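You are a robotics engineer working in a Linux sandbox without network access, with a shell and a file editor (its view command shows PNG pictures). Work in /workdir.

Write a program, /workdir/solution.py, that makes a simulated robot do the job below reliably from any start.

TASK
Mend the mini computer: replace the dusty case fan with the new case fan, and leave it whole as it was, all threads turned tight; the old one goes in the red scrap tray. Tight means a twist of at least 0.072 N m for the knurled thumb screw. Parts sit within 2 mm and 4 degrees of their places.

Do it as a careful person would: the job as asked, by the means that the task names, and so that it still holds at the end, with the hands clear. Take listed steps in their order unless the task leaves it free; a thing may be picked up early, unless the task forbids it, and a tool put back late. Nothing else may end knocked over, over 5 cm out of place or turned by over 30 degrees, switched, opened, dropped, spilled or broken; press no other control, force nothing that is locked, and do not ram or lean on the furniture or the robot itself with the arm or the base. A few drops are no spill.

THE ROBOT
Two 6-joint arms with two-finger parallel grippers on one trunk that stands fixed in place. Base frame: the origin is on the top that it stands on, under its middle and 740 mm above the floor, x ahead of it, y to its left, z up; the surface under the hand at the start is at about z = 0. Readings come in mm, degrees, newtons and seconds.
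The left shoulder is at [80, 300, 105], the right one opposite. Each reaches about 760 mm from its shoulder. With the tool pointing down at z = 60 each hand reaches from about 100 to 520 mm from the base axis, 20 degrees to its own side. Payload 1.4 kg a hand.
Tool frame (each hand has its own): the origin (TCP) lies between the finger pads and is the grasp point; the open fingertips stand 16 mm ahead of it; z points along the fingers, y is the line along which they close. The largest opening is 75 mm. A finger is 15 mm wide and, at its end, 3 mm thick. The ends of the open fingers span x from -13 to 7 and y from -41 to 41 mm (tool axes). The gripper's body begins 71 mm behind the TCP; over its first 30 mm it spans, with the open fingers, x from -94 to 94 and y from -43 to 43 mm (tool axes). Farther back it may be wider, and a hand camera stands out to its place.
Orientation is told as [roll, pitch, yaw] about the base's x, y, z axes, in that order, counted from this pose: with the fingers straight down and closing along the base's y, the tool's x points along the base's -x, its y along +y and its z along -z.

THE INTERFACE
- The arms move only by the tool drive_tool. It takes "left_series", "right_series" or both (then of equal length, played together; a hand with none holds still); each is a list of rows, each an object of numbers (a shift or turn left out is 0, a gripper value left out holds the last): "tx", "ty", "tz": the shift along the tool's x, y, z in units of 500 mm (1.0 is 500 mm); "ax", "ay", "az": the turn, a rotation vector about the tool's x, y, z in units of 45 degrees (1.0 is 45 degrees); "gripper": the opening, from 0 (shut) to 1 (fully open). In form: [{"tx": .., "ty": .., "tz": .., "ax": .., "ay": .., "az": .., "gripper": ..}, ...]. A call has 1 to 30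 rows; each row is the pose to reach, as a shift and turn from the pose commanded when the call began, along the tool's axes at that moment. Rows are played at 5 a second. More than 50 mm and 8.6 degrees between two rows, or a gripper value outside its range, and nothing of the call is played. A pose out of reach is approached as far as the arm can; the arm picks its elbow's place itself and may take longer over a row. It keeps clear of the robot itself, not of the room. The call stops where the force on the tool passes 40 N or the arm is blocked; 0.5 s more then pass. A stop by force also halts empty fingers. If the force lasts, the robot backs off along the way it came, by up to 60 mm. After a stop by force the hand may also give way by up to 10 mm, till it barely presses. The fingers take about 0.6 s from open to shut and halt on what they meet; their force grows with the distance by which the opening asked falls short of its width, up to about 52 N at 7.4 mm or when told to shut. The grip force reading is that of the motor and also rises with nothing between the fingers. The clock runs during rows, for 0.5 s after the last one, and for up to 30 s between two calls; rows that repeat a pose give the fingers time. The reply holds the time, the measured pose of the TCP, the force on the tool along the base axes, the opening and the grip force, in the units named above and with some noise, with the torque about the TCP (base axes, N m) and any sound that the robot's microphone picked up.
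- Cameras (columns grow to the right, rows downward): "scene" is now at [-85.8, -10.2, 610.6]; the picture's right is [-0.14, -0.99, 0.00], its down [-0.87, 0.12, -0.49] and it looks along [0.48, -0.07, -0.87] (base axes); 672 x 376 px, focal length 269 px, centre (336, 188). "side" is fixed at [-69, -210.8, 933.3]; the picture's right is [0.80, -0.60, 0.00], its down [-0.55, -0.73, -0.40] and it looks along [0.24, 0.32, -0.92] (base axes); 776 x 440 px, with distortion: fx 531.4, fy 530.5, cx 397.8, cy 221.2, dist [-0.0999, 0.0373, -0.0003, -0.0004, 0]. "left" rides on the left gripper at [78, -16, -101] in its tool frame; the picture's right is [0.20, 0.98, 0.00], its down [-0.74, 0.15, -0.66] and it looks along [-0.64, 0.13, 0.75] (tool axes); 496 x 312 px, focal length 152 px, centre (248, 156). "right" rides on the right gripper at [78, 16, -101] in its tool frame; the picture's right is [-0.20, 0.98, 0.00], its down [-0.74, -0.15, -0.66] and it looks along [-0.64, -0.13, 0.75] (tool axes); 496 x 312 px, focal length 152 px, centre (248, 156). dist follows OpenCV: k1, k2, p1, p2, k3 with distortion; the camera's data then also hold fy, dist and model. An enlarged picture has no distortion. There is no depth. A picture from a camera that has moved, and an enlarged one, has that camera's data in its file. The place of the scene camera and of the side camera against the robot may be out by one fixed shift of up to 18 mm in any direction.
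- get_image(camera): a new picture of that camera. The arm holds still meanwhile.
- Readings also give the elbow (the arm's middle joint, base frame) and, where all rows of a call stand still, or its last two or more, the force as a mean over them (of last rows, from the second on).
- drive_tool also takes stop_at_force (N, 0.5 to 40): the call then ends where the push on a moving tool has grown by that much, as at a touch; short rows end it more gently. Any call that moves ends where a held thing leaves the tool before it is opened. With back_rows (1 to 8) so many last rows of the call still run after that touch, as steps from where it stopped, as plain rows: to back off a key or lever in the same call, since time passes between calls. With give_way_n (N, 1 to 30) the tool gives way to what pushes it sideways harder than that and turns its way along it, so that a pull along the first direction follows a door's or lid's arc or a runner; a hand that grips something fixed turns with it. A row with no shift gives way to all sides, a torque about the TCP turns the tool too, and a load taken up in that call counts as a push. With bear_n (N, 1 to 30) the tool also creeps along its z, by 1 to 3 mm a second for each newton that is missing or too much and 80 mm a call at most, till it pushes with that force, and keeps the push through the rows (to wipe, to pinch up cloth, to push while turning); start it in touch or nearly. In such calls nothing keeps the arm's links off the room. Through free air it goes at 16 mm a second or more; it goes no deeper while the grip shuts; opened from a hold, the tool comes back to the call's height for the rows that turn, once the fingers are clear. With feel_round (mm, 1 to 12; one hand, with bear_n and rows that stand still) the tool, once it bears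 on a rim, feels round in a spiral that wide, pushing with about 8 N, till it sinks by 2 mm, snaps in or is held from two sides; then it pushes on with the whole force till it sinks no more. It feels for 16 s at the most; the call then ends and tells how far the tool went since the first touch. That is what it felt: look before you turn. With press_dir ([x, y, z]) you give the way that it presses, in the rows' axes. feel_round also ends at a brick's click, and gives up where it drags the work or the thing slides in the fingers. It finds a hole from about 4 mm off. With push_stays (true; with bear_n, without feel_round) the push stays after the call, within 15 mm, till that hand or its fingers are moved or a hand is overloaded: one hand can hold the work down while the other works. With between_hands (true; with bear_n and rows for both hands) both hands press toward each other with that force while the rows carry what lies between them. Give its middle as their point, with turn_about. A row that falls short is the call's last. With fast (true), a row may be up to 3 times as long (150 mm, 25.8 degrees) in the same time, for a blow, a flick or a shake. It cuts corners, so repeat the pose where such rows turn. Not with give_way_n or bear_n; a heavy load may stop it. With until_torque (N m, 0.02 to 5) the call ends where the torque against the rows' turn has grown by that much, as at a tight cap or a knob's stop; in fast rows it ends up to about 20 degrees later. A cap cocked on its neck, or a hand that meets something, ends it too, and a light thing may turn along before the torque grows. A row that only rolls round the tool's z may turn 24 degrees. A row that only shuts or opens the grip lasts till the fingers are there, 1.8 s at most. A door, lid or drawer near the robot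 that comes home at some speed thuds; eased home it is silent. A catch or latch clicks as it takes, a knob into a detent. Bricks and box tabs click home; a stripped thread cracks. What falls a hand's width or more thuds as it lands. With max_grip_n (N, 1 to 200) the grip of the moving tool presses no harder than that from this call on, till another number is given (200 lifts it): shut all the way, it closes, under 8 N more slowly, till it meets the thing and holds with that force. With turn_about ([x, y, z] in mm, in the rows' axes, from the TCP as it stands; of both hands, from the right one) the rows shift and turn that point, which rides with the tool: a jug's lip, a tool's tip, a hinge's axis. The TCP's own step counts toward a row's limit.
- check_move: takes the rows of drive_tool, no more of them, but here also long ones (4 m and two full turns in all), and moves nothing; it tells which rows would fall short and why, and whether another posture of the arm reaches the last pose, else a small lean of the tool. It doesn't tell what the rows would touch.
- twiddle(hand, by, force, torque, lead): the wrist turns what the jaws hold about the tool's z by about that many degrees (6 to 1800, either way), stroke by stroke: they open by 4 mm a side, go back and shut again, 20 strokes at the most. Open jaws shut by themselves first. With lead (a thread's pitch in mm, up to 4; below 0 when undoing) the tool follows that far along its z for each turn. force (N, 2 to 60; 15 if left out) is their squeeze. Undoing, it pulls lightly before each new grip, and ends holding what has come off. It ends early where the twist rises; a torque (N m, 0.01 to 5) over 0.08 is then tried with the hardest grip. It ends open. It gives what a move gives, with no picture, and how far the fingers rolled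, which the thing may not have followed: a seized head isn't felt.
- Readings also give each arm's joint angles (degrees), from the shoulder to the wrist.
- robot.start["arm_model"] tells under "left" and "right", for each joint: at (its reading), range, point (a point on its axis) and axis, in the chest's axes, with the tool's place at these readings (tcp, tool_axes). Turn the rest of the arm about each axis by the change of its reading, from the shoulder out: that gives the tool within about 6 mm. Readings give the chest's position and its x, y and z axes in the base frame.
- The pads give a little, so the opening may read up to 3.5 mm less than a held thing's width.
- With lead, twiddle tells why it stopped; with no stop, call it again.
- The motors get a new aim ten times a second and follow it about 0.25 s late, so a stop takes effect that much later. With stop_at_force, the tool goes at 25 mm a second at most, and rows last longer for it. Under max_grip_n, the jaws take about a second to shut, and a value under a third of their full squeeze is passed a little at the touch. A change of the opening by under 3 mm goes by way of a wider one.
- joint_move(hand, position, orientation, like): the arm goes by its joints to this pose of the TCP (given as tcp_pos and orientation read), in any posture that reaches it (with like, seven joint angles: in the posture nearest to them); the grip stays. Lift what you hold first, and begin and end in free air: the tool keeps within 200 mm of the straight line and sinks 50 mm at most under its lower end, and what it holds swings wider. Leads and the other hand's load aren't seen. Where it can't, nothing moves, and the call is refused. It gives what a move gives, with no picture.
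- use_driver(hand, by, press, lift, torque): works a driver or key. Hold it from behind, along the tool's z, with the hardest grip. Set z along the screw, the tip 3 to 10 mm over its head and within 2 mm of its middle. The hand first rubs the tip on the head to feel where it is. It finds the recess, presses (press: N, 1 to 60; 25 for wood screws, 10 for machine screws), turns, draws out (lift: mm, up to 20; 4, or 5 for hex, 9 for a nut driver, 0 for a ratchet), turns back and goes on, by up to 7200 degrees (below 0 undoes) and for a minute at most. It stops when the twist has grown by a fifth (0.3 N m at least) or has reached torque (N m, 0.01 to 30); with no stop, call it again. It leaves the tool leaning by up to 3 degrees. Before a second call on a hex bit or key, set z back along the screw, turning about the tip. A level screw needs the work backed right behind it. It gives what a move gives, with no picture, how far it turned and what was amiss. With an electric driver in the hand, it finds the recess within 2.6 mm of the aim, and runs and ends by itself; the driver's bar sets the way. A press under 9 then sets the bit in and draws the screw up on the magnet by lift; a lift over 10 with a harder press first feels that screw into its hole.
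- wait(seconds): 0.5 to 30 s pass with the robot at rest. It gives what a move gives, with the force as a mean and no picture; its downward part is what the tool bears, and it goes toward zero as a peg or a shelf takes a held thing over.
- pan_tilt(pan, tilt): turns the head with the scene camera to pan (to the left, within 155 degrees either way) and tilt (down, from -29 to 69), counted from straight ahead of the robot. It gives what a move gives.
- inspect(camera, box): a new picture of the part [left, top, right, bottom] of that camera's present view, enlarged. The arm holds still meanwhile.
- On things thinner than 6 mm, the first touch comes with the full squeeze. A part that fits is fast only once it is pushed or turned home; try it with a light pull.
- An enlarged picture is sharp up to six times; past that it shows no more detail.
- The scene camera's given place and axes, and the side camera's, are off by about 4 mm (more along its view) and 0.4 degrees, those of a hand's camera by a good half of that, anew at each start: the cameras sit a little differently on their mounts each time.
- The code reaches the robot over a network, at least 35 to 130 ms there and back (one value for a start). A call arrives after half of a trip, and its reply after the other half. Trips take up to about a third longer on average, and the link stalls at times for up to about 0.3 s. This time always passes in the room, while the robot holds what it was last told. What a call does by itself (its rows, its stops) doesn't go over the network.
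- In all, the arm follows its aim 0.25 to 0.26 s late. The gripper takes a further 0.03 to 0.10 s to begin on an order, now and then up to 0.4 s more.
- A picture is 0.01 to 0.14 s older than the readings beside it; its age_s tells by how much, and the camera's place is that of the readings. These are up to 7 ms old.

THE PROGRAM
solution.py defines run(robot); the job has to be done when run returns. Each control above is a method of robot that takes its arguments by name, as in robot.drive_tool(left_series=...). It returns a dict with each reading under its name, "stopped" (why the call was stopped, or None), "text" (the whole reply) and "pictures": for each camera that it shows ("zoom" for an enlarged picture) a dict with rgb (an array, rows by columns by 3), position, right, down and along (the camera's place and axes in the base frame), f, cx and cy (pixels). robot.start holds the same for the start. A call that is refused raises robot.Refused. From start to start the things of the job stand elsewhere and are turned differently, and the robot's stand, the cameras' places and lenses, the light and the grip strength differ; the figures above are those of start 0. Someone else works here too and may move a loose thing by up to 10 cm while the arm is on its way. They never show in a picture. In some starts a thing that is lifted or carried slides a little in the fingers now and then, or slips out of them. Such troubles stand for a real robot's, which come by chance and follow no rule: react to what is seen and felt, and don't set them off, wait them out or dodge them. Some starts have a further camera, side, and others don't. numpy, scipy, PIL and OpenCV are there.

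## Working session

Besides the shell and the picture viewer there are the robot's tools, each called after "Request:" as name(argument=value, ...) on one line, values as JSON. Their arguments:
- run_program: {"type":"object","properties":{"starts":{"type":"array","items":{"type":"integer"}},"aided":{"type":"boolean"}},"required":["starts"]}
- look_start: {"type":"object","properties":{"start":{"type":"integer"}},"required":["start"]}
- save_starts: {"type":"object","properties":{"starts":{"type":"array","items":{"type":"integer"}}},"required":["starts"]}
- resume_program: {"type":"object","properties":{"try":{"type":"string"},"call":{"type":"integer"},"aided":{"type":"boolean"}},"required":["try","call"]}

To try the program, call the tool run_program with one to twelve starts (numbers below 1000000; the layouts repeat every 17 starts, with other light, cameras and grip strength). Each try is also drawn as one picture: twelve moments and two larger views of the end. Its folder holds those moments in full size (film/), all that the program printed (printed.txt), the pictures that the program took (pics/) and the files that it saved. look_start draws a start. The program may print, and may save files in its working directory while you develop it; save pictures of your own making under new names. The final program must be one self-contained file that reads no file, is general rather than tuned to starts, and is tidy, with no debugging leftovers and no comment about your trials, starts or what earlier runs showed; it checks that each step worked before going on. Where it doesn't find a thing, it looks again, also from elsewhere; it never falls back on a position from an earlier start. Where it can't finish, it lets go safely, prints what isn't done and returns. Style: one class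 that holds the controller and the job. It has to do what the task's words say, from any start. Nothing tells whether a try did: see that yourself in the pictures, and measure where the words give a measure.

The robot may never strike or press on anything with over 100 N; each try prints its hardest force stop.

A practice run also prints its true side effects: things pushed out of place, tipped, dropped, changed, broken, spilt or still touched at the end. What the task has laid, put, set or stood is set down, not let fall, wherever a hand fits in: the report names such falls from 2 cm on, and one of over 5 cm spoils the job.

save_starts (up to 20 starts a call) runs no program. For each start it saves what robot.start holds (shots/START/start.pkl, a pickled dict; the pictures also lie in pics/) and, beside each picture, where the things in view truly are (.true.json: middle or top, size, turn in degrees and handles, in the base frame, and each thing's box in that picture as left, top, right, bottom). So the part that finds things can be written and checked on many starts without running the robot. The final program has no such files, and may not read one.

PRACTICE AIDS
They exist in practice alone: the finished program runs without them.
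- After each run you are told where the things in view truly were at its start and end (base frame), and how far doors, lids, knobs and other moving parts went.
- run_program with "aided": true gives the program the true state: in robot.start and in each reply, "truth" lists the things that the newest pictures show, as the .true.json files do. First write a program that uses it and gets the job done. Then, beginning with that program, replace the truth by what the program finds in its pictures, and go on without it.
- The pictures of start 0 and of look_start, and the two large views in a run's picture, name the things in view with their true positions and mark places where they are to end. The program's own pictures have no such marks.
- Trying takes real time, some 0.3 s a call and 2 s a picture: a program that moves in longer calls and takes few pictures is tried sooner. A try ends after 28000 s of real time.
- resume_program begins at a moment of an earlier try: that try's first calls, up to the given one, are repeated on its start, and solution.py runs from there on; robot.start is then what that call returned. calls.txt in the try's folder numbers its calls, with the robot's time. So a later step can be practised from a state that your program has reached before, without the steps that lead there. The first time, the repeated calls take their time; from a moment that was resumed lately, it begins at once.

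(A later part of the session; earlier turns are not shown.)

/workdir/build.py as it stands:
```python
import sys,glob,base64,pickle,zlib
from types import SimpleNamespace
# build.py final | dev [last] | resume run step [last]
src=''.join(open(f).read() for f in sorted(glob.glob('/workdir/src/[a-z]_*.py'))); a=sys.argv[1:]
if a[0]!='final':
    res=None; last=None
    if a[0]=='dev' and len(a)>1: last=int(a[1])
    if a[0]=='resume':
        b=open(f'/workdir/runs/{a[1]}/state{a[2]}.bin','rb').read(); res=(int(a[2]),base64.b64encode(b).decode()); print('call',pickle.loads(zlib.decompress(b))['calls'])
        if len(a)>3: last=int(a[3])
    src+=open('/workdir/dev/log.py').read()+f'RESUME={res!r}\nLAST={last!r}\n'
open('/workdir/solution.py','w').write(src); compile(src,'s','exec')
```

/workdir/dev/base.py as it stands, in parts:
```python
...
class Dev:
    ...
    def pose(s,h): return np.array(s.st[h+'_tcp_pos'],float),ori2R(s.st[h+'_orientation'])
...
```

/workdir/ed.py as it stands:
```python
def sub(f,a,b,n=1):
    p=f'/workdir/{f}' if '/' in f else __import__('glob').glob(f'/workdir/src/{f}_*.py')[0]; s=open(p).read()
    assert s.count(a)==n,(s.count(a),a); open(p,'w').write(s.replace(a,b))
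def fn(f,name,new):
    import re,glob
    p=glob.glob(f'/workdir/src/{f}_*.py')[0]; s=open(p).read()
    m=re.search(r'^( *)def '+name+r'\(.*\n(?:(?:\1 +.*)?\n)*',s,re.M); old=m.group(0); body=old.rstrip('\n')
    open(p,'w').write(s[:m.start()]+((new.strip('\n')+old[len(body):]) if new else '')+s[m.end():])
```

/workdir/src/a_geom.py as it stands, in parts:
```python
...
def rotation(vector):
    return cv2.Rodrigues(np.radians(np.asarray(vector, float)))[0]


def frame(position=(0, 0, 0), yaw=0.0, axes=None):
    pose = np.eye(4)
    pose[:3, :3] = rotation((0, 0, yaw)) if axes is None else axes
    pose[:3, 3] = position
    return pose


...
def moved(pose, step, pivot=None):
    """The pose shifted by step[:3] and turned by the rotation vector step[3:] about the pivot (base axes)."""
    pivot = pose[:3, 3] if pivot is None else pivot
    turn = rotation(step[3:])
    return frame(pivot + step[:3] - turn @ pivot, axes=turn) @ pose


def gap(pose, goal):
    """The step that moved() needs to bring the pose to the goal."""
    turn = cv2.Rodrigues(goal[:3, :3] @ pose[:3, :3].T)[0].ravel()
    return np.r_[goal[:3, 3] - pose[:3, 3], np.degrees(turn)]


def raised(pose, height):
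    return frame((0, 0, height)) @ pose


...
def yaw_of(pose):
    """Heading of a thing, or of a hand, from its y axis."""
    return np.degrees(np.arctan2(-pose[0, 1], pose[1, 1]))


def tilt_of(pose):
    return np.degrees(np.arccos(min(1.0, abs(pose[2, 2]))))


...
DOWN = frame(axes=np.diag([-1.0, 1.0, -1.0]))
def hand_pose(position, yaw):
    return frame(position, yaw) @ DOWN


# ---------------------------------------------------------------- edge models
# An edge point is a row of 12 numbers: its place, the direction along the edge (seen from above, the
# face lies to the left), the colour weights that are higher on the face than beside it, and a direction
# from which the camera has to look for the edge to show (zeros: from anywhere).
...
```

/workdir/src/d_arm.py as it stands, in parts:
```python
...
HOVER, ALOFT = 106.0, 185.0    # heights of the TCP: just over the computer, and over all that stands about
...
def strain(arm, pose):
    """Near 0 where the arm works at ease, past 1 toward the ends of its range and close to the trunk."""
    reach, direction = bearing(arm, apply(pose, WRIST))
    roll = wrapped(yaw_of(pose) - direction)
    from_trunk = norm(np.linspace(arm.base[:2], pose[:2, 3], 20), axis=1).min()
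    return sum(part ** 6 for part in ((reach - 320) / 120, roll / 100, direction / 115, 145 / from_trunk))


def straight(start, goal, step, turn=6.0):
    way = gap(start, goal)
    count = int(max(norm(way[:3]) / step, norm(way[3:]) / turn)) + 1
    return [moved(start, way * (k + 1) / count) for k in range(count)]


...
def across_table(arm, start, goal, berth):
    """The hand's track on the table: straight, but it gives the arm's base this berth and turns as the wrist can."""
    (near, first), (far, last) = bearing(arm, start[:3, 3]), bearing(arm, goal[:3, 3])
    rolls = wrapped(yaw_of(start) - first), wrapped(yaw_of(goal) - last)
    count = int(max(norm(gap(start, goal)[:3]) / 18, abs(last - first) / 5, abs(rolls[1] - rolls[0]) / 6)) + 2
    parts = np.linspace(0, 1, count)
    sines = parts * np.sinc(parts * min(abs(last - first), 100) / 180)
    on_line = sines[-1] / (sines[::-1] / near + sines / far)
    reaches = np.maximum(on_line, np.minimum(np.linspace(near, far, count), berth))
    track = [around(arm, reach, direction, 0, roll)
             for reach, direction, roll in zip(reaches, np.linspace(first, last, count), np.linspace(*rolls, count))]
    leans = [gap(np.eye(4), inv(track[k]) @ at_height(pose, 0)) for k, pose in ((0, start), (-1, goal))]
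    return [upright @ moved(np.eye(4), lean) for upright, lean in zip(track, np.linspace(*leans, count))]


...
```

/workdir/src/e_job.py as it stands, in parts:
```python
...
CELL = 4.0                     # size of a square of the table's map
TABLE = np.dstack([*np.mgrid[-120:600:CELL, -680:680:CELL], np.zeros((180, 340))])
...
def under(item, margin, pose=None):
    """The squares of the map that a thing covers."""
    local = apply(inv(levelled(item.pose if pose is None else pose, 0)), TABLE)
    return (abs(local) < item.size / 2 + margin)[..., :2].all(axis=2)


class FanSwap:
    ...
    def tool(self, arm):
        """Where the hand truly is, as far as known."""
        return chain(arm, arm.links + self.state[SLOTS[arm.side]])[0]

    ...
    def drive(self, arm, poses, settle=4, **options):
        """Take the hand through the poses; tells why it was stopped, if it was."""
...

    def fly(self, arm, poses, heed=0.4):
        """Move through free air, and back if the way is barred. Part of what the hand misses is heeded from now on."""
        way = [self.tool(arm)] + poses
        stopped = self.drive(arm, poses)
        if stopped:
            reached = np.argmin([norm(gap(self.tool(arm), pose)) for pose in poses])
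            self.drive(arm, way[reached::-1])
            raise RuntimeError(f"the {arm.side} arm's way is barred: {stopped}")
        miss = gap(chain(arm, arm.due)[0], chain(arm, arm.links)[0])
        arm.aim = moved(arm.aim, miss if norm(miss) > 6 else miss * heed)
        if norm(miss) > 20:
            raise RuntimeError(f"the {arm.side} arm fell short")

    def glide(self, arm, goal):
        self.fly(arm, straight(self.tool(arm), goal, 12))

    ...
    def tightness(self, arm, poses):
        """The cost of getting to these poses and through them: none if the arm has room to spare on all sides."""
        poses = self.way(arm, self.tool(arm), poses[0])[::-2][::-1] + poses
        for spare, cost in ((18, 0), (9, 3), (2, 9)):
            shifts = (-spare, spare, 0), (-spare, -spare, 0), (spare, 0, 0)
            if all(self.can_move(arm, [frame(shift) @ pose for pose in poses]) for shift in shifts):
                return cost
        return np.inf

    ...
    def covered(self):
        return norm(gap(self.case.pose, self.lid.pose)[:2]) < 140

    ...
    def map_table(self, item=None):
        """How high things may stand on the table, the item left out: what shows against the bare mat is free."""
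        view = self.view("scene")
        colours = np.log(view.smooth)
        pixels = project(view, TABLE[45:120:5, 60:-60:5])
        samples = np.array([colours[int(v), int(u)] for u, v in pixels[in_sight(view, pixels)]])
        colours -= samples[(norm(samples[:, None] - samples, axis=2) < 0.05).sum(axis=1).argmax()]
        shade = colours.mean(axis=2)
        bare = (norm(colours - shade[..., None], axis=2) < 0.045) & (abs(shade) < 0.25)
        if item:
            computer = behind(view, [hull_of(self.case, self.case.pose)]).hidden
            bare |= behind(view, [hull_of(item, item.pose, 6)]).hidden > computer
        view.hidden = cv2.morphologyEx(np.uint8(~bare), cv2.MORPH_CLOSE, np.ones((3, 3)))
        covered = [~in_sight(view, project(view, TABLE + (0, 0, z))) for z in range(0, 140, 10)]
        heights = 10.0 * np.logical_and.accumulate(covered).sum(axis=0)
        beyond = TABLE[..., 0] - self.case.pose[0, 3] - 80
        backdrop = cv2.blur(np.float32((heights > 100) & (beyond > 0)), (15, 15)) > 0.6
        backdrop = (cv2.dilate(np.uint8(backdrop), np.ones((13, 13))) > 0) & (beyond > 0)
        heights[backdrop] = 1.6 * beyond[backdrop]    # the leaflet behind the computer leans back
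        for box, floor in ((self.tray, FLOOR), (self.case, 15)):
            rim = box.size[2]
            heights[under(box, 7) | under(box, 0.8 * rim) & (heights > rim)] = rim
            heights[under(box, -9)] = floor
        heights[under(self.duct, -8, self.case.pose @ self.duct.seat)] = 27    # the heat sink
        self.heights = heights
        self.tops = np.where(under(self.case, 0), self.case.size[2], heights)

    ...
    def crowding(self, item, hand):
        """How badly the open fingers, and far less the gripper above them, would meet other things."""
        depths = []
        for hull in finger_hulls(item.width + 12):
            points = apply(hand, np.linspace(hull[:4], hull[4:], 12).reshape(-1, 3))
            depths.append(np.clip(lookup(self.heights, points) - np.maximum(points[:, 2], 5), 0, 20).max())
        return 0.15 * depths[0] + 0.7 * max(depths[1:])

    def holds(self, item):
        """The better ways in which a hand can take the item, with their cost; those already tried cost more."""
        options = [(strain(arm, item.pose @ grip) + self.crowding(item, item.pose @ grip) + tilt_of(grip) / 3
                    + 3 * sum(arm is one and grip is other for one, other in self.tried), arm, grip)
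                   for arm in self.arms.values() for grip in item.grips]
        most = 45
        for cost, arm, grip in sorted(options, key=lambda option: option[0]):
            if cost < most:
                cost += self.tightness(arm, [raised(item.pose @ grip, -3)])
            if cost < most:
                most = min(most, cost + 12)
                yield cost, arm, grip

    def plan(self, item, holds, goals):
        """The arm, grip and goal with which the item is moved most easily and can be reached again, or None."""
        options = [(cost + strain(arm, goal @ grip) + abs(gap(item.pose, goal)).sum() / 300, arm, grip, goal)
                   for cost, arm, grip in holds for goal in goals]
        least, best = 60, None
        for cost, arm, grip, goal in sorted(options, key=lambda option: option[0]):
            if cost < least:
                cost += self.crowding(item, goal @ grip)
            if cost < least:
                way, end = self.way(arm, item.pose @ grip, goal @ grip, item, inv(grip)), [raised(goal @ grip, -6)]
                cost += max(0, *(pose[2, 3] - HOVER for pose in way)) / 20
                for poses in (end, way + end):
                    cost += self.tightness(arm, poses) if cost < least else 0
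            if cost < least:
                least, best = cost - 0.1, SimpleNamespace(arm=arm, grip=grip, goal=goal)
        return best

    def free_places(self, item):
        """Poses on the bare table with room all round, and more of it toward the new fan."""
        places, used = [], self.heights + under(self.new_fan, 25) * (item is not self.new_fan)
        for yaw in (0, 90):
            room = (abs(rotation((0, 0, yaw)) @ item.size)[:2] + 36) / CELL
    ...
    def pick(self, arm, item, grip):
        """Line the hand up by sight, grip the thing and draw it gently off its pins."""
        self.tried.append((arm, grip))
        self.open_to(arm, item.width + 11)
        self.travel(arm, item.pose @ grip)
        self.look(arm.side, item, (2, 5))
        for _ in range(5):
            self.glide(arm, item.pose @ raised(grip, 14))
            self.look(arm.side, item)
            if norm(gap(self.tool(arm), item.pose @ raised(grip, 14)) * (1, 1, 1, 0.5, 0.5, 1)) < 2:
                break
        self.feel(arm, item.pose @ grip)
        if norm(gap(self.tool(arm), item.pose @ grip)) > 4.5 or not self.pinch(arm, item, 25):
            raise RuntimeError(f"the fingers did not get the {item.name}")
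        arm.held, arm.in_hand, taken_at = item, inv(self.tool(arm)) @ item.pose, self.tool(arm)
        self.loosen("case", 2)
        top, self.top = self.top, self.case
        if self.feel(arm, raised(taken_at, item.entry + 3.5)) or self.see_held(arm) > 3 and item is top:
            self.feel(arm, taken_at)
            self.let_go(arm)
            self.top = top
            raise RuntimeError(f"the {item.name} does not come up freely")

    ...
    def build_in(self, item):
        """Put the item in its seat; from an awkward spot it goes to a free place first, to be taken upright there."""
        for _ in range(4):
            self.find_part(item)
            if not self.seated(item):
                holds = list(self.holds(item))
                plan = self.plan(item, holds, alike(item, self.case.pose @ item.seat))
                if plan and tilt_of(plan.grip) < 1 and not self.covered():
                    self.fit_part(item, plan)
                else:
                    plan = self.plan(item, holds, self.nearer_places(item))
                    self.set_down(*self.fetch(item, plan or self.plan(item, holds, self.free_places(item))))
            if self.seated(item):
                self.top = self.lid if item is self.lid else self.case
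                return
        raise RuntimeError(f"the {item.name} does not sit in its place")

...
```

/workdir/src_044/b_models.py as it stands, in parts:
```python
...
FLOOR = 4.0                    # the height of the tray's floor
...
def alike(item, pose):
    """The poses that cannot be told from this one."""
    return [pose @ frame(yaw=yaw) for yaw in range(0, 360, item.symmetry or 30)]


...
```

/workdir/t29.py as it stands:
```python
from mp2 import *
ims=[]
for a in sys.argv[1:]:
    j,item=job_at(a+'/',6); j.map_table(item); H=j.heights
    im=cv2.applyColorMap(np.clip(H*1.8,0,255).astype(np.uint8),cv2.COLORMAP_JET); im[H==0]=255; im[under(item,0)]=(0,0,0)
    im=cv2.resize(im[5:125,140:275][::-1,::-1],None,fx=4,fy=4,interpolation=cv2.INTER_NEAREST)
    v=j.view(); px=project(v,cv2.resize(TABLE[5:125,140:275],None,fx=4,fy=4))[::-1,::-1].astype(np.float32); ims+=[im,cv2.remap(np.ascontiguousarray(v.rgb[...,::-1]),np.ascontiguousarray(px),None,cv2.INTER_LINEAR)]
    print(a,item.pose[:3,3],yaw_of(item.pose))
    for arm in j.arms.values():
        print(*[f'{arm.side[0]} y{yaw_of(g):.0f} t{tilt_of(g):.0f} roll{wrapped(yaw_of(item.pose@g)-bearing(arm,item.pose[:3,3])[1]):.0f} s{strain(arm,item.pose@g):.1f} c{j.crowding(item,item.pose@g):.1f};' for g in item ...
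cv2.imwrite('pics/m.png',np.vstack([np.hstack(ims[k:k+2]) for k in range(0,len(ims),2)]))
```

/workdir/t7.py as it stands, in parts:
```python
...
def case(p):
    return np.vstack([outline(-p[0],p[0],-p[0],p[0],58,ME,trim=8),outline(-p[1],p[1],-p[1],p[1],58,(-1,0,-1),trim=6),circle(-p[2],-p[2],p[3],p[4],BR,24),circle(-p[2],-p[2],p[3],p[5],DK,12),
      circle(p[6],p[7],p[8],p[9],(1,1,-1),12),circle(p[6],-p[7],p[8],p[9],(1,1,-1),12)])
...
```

View /workdir/pics/m.png

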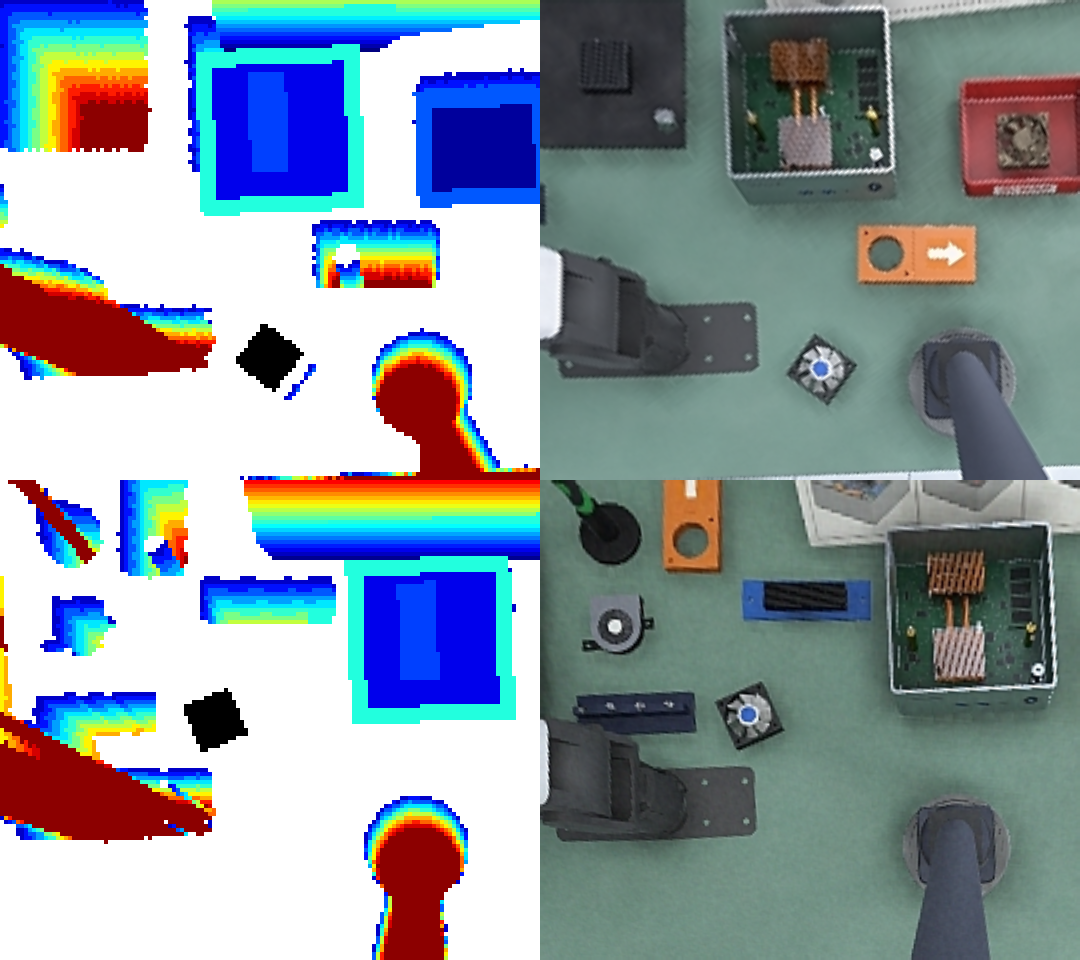

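```bash
cd /workdir && V=1 W=170 ./L 046_start58/ 706 740 | grep -v check | grep -E "\. l|TRUTH|BIG" | head -24; echo; V=1 W=170 ./L 046_start58/ 790 799 | grep -v check;  V=1 W=170 ./L 046_start75/ 2457 2464 | grep -v check; grep -c "is not where it was" runs/03[4-7]_*/printed.txt runs/04[134]_*/printed.txt | grep -v ":0"; grep -h "is not where it was" runs/03[4-7]_*/printed.txt runs/04[134]_*/printed.txt | sort | uniq -c; cat runs/037_start58/printed.txt
```

```text
 707 740 . l 2 [59.1,649.6,191.1] F [-0.5,3.8,3.2] Tz 0.09 o 61.3 
 708 747 . l 30 [298.6,384.0,190.4] F [1.8,0.2,1.8] Tz 0.03 o 61.3 
 709 753 . l 30 [194.4,106.3,191.2] F [3.1,-3.1,3.1] Tz 0.06 o 61.3 
 710 760 . l 30 [-12.5,116.5,114.1] F [-2.5,-1.1,1.6] Tz 0.07 o 61.3 
 712 763 . l 10 [-10.5,108.6,44.3] F [-1.3,-0.1,1.6] Tz 0.05 o 61.3 
 714 765 . l 5 [-12.5,111.4,46.4] F [-0.1,-2.7,1.1] Tz -0.09 o 61.3 
 716 767 . l 4 {'stop_at_force': 22} [-11.8,111.1,38.5] F [-0.5,-1.4,2.0] Tz -0.04 o 61.3 
 717 768 . l 4 {'stop_at_force': 22} [-12.2,110.9,32.9] F [-1.0,1.4,2.9] Tz 0.07 o 61.3 
 718 769 . l 2 {'stop_at_force': 22} [-13.6,111.4,30.3] F [1.1,-1.2,2.0] Tz 0.01 o 61.3 
 719 771 . l 2 {'max_grip_n': 25} [-13.6,111.1,30.1] F [0.0,-1.1,1.8] Tz 0.02 o 49.3 
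 720 772 . l 4 {'stop_at_force': 22} [-14.0,111.8,36.4] F [0.9,2.0,-2.8] Tz 0.0 o 49.3 
 721 774 . l 4 {'stop_at_force': 22} [-12.2,112.2,41.8] F [0.5,0.2,-2.6] Tz -0.04 o 49.3 
 722 775 . l 4 {'stop_at_force': 22} [-12.5,112.1,48.4] F [1.5,2.1,-2.5] Tz -0.05 o 49.3 
 723 776 . l 3 {'stop_at_force': 22} [-11.6,112.7,50.9] F [-0.5,1.0,-2.5] Tz 0.03 o 49.3 
 724 776 TRUTH new[25,138,26]y52; lid[325,335,11]y-92; screw[266,276,13]y81t21; compu[265,130,29]y-90; tray[240,-70,15]y-90
 725 780 . l 13 [3.9,112.7,63.0] F [1.7,2.8,-1.3] Tz -0.05 o 49.3 
 726 781 . l 5 [4.0,111.9,53.0] F [-2.3,-1.5,1.7] Tz 0.0 o 49.3 
 728 783 . l 4 {'stop_at_force': 22} [3.9,111.6,46.9] F [-1.3,0.1,2.2] Tz -0.02 o 49.3 
 729 784 . l 4 {'stop_at_force': 22} [4.0,111.4,41.4] F [-0.6,0.3,2.2] Tz 0.04 o 49.3 
 730 786 . l 4 {'stop_at_force': 22} [3.5,111.8,35.2] F [-0.1,0.2,2.2] Tz 0.06 o 49.3 
 731 787 . l 4 {'stop_at_force': 22} [3.2,111.0,29.9] F [0.5,0.6,1.8] Tz -0.01 o 49.3 
 732 789 . l 4 {'stop_at_force': 22} [4.8,111.6,26.1] F [-3.5,1.4,15.9] Tz -0.06 o 49.3 
 733 790 . l 5 [5.2,112.0,28.3] F [-1.3,-1.0,-2.2] Tz -0.02 o 49.3 
 734 792 . l 2 [5.2,111.5,28.7] F [0.7,3.8,-1.9] Tz -0.02 o 59.4 

 790 806 plan -> [left,(0.0,0.0,19.5 y180.0 t0.0),(225.4,148.5,20.3 y92.4 t0.2)] from (22.5,138.6,0.1 y0.0 t0.2) strain 4.8 0.1
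 790 806 PICK left new fan (0.0,0.0,19.5 y180.0 t0.0) 
 791 814 . l 2 [60.6,653.0,190.9] F [0.8,5.0,4.7] Tz -0.01 o 61.2 
 792 820 . l 30 [276.3,171.4,189.7] F [3.7,-2.6,2.5] Tz 0.06 o 61.2 
 793 825 . l 23 [3.6,116.3,114.9] F [-3.0,-2.7,2.1] Tz 0.04 o 61.2 
 794 825 fit 794 left new fan r12 share 0.89 hits 161/272 (24.6,133.7,2.3 y0.2 t1.0) d [2.2 -4.9 2.2 -1. 0.2 0.2] 0.5s
 795 828 . l 10 [8.8,109.2,41.5] F [-0.2,1.0,0.6] Tz 0.06 o 61.2 
 795 828 glide miss [1.9 0.2 -2. 0.3 -0.3 -0.2]
 796 828 fit 796 left new fan r6 share 0.13 hits 24/180 (31.1,127.2,1.6 y-4.5 t2.0) d [6.4 -6.5 -0.6 -1.1 -0.1 -4.7] 0.4s
 797 828 fit 797 left new fan r18 share 0.19 hits 31/272 (13.3,113.3,-7.9 y-1.1 t6.1) d [-11.3 -20.4 -10.1 -4.9 -2.2 -1.2] 0.7s
 797 828 RAISED pick RuntimeError('the new fan is not where it was')
 797 828 TRUTH new[-13,124,5]y82; duct[134,38,5]y178; lid[325,335,11]y-92; screw[266,276,13]y81t21; compu[265,130,29]y-90; tray[240,-70,15]y-90
 798 831 . l 2 [9.2,109.1,41.5] F [-0.5,-0.4,1.6] Tz -0.01 o 67.2 
 799 834 . l 11 [10.7,111.8,113.6] F [1.6,-0.1,-2.5] Tz -0.04 o 67.2 
 799 834 glide miss [0.2 0.1 -1.2 -0.3 0.1 -0.2]
 799 834 BUILD_IN new fan 
 799 834 SURVEY 
2457 1120 plan -> [left,(0.0,0.0,19.5 y180.0 t0.0),(225.8,148.9,20.5 y92.8 t0.2)] from (26.0,136.8,0.2 y-0.7 t0.3) strain 4.8 0.1
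2457 1120 PICK left new fan (0.0,0.0,19.5 y180.0 t0.0) 
2458 1131 . l 2 [63.4,651.1,190.4] F [0.9,-0.7,-0.9] Tz -0.03 o 61.2 
2459 1138 . l 30 [276.8,171.5,190.0] F [4.0,-3.1,2.8] Tz 0.05 o 61.2 
2460 1143 . l 23 [8.5,115.6,112.9] F [-2.5,-2.3,2.6] Tz 0.03 o 61.2 
2461 1143 fit 2461 left new fan r12 share 0.87 hits 157/272 (28.5,131.9,2.2 y-0.5 t1.2) d [2.5 -4.9 1.9 -1.3 0. 0.3] 0.6s
2462 1147 . l 10 [9.8,109.3,41.2] F [-1.3,-0.3,1.5] Tz 0.05 o 61.2 
2462 1147 glide miss [-0.5 1.5 -2. 0. -0.2 -0.2]
2463 1147 fit 2463 left new fan r6 share 0.11 hits 19/272 (36.0,127.0,1.6 y0.9 t1.1) d [7.5 -4.8 -0.6 0. -0.1 1.4] 0.3s
2464 1147 fit 2464 left new fan r18 share 0.12 hits 22/180 (50.0,128.6,-4.8 y0.8 t1.7) d [21.5 -3.3 -7. -0.4 0.4 1.2] 0.6s
2464 1147 RAISED pick RuntimeError('the new fan is not where it was')
2464 1147 TRUTH new[70,81,5]y89; duct[133,38,5]y178; lid[325,334,11]y-92; screw[265,280,13]y87t21; compu[265,130,29]y-90; tray[240,-70,15]y-90
runs/034_start31/printed.txt:1
runs/036_start34/printed.txt:7
runs/036_start39/printed.txt:1
runs/036_start40/printed.txt:1
runs/037_start54/printed.txt:8
runs/037_start56/printed.txt:1
runs/037_start59/printed.txt:1
runs/041_start111/printed.txt:1
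runs/041_start112/printed.txt:4
runs/041_start117/printed.txt:1
      2 Trouble: the air duct is not where it was.
      2 Trouble: the computer is not where it was.
      1 Trouble: the drive bridge is not where it was.
      7 Trouble: the dusty fan is not where it was.
     13 Trouble: the lid is not where it was.
      1 Trouble: the new fan is not where it was.
The thumb screw bears 0.19 N m.
Done.
```

```bash
cd /workdir && python - <<'E'
from ed import *
sub('e',"def fly(self, arm, poses, heed=0.4):","def fly(self, arm, poses, heed=0.4, **options):")
sub('e',"""        stopped = self.drive(arm, poses)
        if stopped:
            reached""","""        stopped = self.drive(arm, poses, **options)
        if stopped:
            reached""")
fn('e','glide','''    def glide(self, arm, goal, **options):
        self.fly(arm, straight(self.tool(arm), goal, 12), **options)
''')
sub('e',"""        for _ in range(5):
            self.glide(arm, item.pose @ raised(grip, 14))
""","""        for _ in range(5):
            self.glide(arm, item.pose @ raised(grip, 14), stop_at_force=28)
""")
sub('e',"((18, 0), (9, 3), (2, 9))","((18, 0), (9, 2), (0, 6))")
sub('e',"""        for box, floor in ((self.tray, FLOOR), (self.case, 15)):
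""","""        for part in (self.lid, self.bridge, self.duct, self.new_fan):
            if part.pose is not None and part.pose[2, 3] < 8:
                heights[under(part, 12) & (heights > 28)] = 28
        for middle, radius in [((0, 0), 62)] + [(arm.base[:2], 112) for arm in self.arms.values()]:
            distance = norm(TABLE[..., :2] - middle, axis=2)
            heights[(42 < distance) & (distance < radius) & (heights > 18)] = 18    # the robot's foot plates
        for box, floor in ((self.tray, FLOOR), (self.case, 15)):
""")
sub('e',"np.maximum(points[:, 2], 5), 0, 20).max())","np.maximum(points[:, 2], 5), 0, 30).max())")
sub('e',"return 0.15 * depths[0] + 0.7 * max(depths[1:])","return 0.1 * depths[0] + 0.7 * max(depths[1:])")
sub('e',"most = min(most, cost + 12)","most = min(most, cost + 8)")
fn('e','plan','''    def plan(self, item, holds, goals):
        """The arm, grip and goal with which the item is moved most easily and can be taken again upright, or None."""
        options = [(cost + strain(arm, upright(goal @ grip)) + abs(gap(item.pose, goal)).sum() / 300, arm, grip, goal)
                   for cost, arm, grip in holds for goal in goals]
        least, best, asked = 60, None, set()
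        for cost, arm, grip, goal in sorted(options, key=lambda option: option[0]):
            hand = goal @ grip
            region = arm.side, id(grip), round(yaw_of(goal)), *goal[:2, 3] // 48
            if cost >= least or region in asked:
                continue
            way = self.way(arm, item.pose @ grip, hand, item, inv(grip))
            cost += max(self.crowding(item, hand), self.crowding(item, upright(hand)))
            cost += max(0, *(pose[2, 3] - HOVER for pose in way)) / 20
            for poses in ([upright(hand)], way + [raised(hand, -6)]):
                if cost < least:
                    cost += self.tightness(arm, poses)
                    asked.add(region)
            if cost < least:
                least, best = cost - 0.1, SimpleNamespace(arm=arm, grip=grip, goal=goal)
        return best
''')
sub('a','''    return frame(position, yaw) @ DOWN
''','''    return frame(position, yaw) @ DOWN


def upright(hand):
    return hand_pose(hand[:3, 3], yaw_of(hand))
''')
sub('d',"return [upright @ moved(np.eye(4), lean) for upright, lean in zip(","return [pose @ moved(np.eye(4), lean) for pose, lean in zip(")
sub('e','''                plan = self.plan(item, holds, alike(item, self.case.pose @ item.seat))
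                if plan and tilt_of(plan.grip) < 1 and not self.covered():
''','''                plain = [(cost, arm, grip) for cost, arm, grip in holds if tilt_of(grip) < 1]
                plan = self.plan(item, plain, alike(item, self.case.pose @ item.seat))
                if plan and not self.covered():
''')
E
cat t25.py; python t29.py 046_start58 046_start65
```

```text
from mp2 import *
import re
ims=[]
for a in sys.argv[1:]:
    run,step=a.split(':'); j,item=job_at(run.replace('_','_start')+'/',int(step)); j.map_table(item); j.can_move=lambda *a:True
    holds=list(j.holds(item)); places=j.free_places(item); plan=j.plan(item,holds,places)
    im=mapim(j)
    for p in places: cv2.circle(im,(int((680-p[1,3])*.5),int((600-p[0,3])*.5)),1 if abs(p[0,0])>.5 else 3,(0,160,0),1)
    way=j.way(plan.arm,item.pose@plan.grip,plan.goal@plan.grip,item,inv(plan.grip))
    print(a,item.name,plan.arm.side,yaw_of(plan.grip).round(),plan.goal[:2,3],yaw_of(plan.goal).round(),f'strain {strain(plan.arm,plan.goal@plan.grip):.1f}',' '.join(f'{p[2,3]:.0f}' for p in way[::2]))
    for p in way: cv2.circle(im,(int((680-p[1,3])*.5),int((600-p[0,3])*.5)),2,(255,0,255),-1)
    q=hull_of(item,plan.goal)[[0,2,6,4]]; cv2.polylines(im,[np.c_[(680-q[:,1])*.5,(600-q[:,0])*.5].astype(np.int32)],True,(0,0,0),1)
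    cv2.putText(im,a,(33,344),0,0.7,(0,0,0),2); ims.append(im[20:350,30:650])
grid(ims,2 if len(ims)<5 else 3)
046_start58 [ 20.75 148.94  -0.78] -38.324791062148975
l y-0 t0 roll66 s3.5 c0.0; l y180 t0 roll-114 s12.3 c0.0; l y-90 t0 roll-24 s2.6 c0.0; l y-0 t20 roll66 s8.1 c2.7; l y180 t20 roll-114 s9.1 c3.4; l y-90 t20 roll-24 s8.9 c0.0; l y-0 t20 roll66 s1.5 c0.0; l y180 t20 roll-114 s13.2 c24.0; l y-90 t20 roll-24 s1.9 c24.0; l y-0 t35 roll66 s11.8 c3.5; l y180 t35 roll-114 s7.8 c0.0; l y-0 t35 roll66 s1.2 c9.8; l y180 t35 roll-114 s12.6 c24.0; l y-90 t35 roll-24 s2.0 c24.0;

046_start65 [137.79 202.77  -0.74] 22.147311919904592
l y-0 t0 roll73 s10.0 c0.0; l y-90 t0 roll-17 s4.3 c0.0; l y-0 t20 roll73 s19.9 c0.0; l y180 t20 roll-107 s18.9 c0.0; l y-0 t20 roll73 s3.2 c0.0; l y180 t20 roll-107 s15.5 c1.9; l y-90 t20 roll-17 s0.6 c0.0; l y180 t35 roll-107 s13.2 c0.0; l y-0 t35 roll73 s1.3 c14.0; l y180 t35 roll-107 s10.1 c9.1; l y-90 t35 roll-17 s0.1 c8.8;
r y180 t0 roll121 s17.0 c0.0; r y90 t20 roll31 s18.8 c0.0; r y180 t20 roll121 s13.5 c1.9; r y-90 t20 roll-149 s15.6 c0.0; r y-0 t35 roll-59 s15.9 c0.0; r y90 t35 roll31 s9.9 c0.0; r y180 t35 roll121 s12.8 c9.1; r y-90 t35 roll-149 s14.0 c8.8;
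```

```bash
cd /workdir && python - <<'E'
from ed import *
sub('e','''            hand = goal @ grip
            region = arm.side, id(grip), round(yaw_of(goal)), *goal[:2, 3] // 48
            if cost >= least or region in asked:
                continue
            way = self.way(arm, item.pose @ grip, hand, item, inv(grip))
            cost += max(self.crowding(item, hand), self.crowding(item, upright(hand)))
            cost += max''','''            hand, region = goal @ grip, (arm.side, id(grip), round(yaw_of(goal)), *goal[:2, 3] // 48)
            if cost < least:
                cost += max(self.crowding(item, hand), self.crowding(item, upright(hand)))
            if cost >= least or region in asked:
                continue
            way = self.way(arm, item.pose @ grip, hand, item, inv(grip))
            cost += max''')
E
python build.py dev 7; rm -rf src_047; cp -r src src_047; time python t25.py 046_58:2 044_58:3 044_58:4 046_58:4 046_65:3 046_65:4 046_66:3 044_66:4 046_55:4
```

```text
046_58:2 lid left -0.0 [296. 344.] -0.0 strain 0.0 98 98 98 98 98 98 98
044_58:3 drive bridge left -90.0 [424. 392.] -0.0 strain 0.9 93 93 93 93 93 93 106 106 106 82
044_58:4 air duct left -0.0 [440. 344.] 90.0 strain 0.3 90 90 102 102 101 108 108 96
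046_58:4 air duct left -0.0 [120.  40.] -90.0 strain 2.4 90 90 90 90 90 90
046_65:3 drive bridge left -90.0 [248. 168.] -0.0 strain 0.1 93 93 93 93 93 93
046_65:4 air duct right -0.0 [ -40. -152.] 90.0 strain 2.2 90 90 90 90 90 82 82 82 82 70
046_66:3 drive bridge right 90.0 [ 280. -248.] -0.0 strain 0.2 93 93 93 93 93 92 68 62
044_66:4 air duct right -0.0 [ -40. -152.] 90.0 strain 2.2 90 90 90 90 90 82 82 82 82
046_55:4 air duct right -0.0 [ 280. -296.] -0.0 strain 0.0 90 90 90 90 66 62 62 62 62 62 60
real	0m10.920s
user	0m10.870s
sys	0m0.128s
```

View /workdir/pics/m.png

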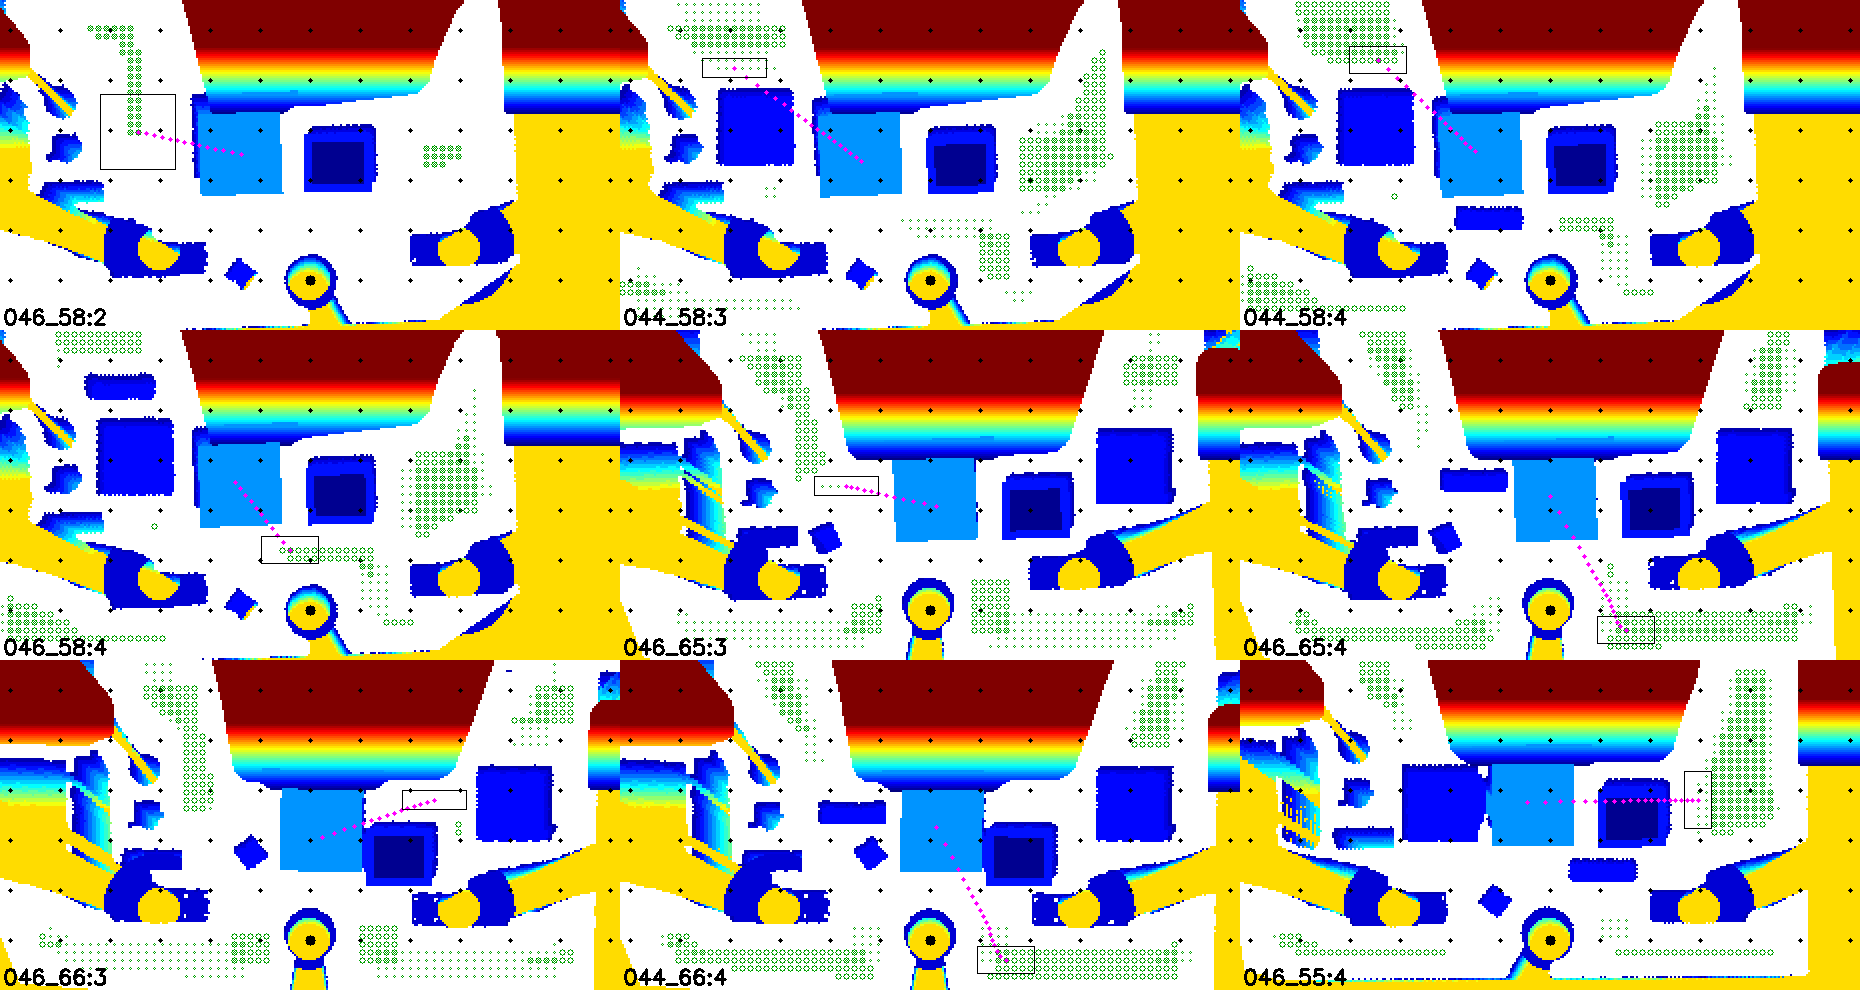

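```bash
cd /workdir && python - <<'E'
from ed import *
fn('e','free_places','''    def free_places(self, item):
        """Poses on the bare table before the robot, with room all round and more of it toward the new fan."""
        places, used = [], self.heights + under(self.new_fan, 25) * (item is not self.new_fan) + (TABLE[..., 0] < 30)
        for yaw in (0, 90):
            room = (abs(rotation((0, 0, yaw)) @ item.size)[:2] + 36) / CELL
            taken = cv2.dilate(used, np.ones(room.astype(int) | 1), borderValue=1)
            for point in TABLE[::4, ::4][taken[::4, ::4] == 0]:
                places += [frame(point, yaw), frame(point, yaw + 180)]
        return places
''')
E
python build.py dev; rm -rf src_047; cp -r src src_047; python smoke.py 3 | tail -2
```

```text
The thumb screw bears 0.00 N m.
Done.
```

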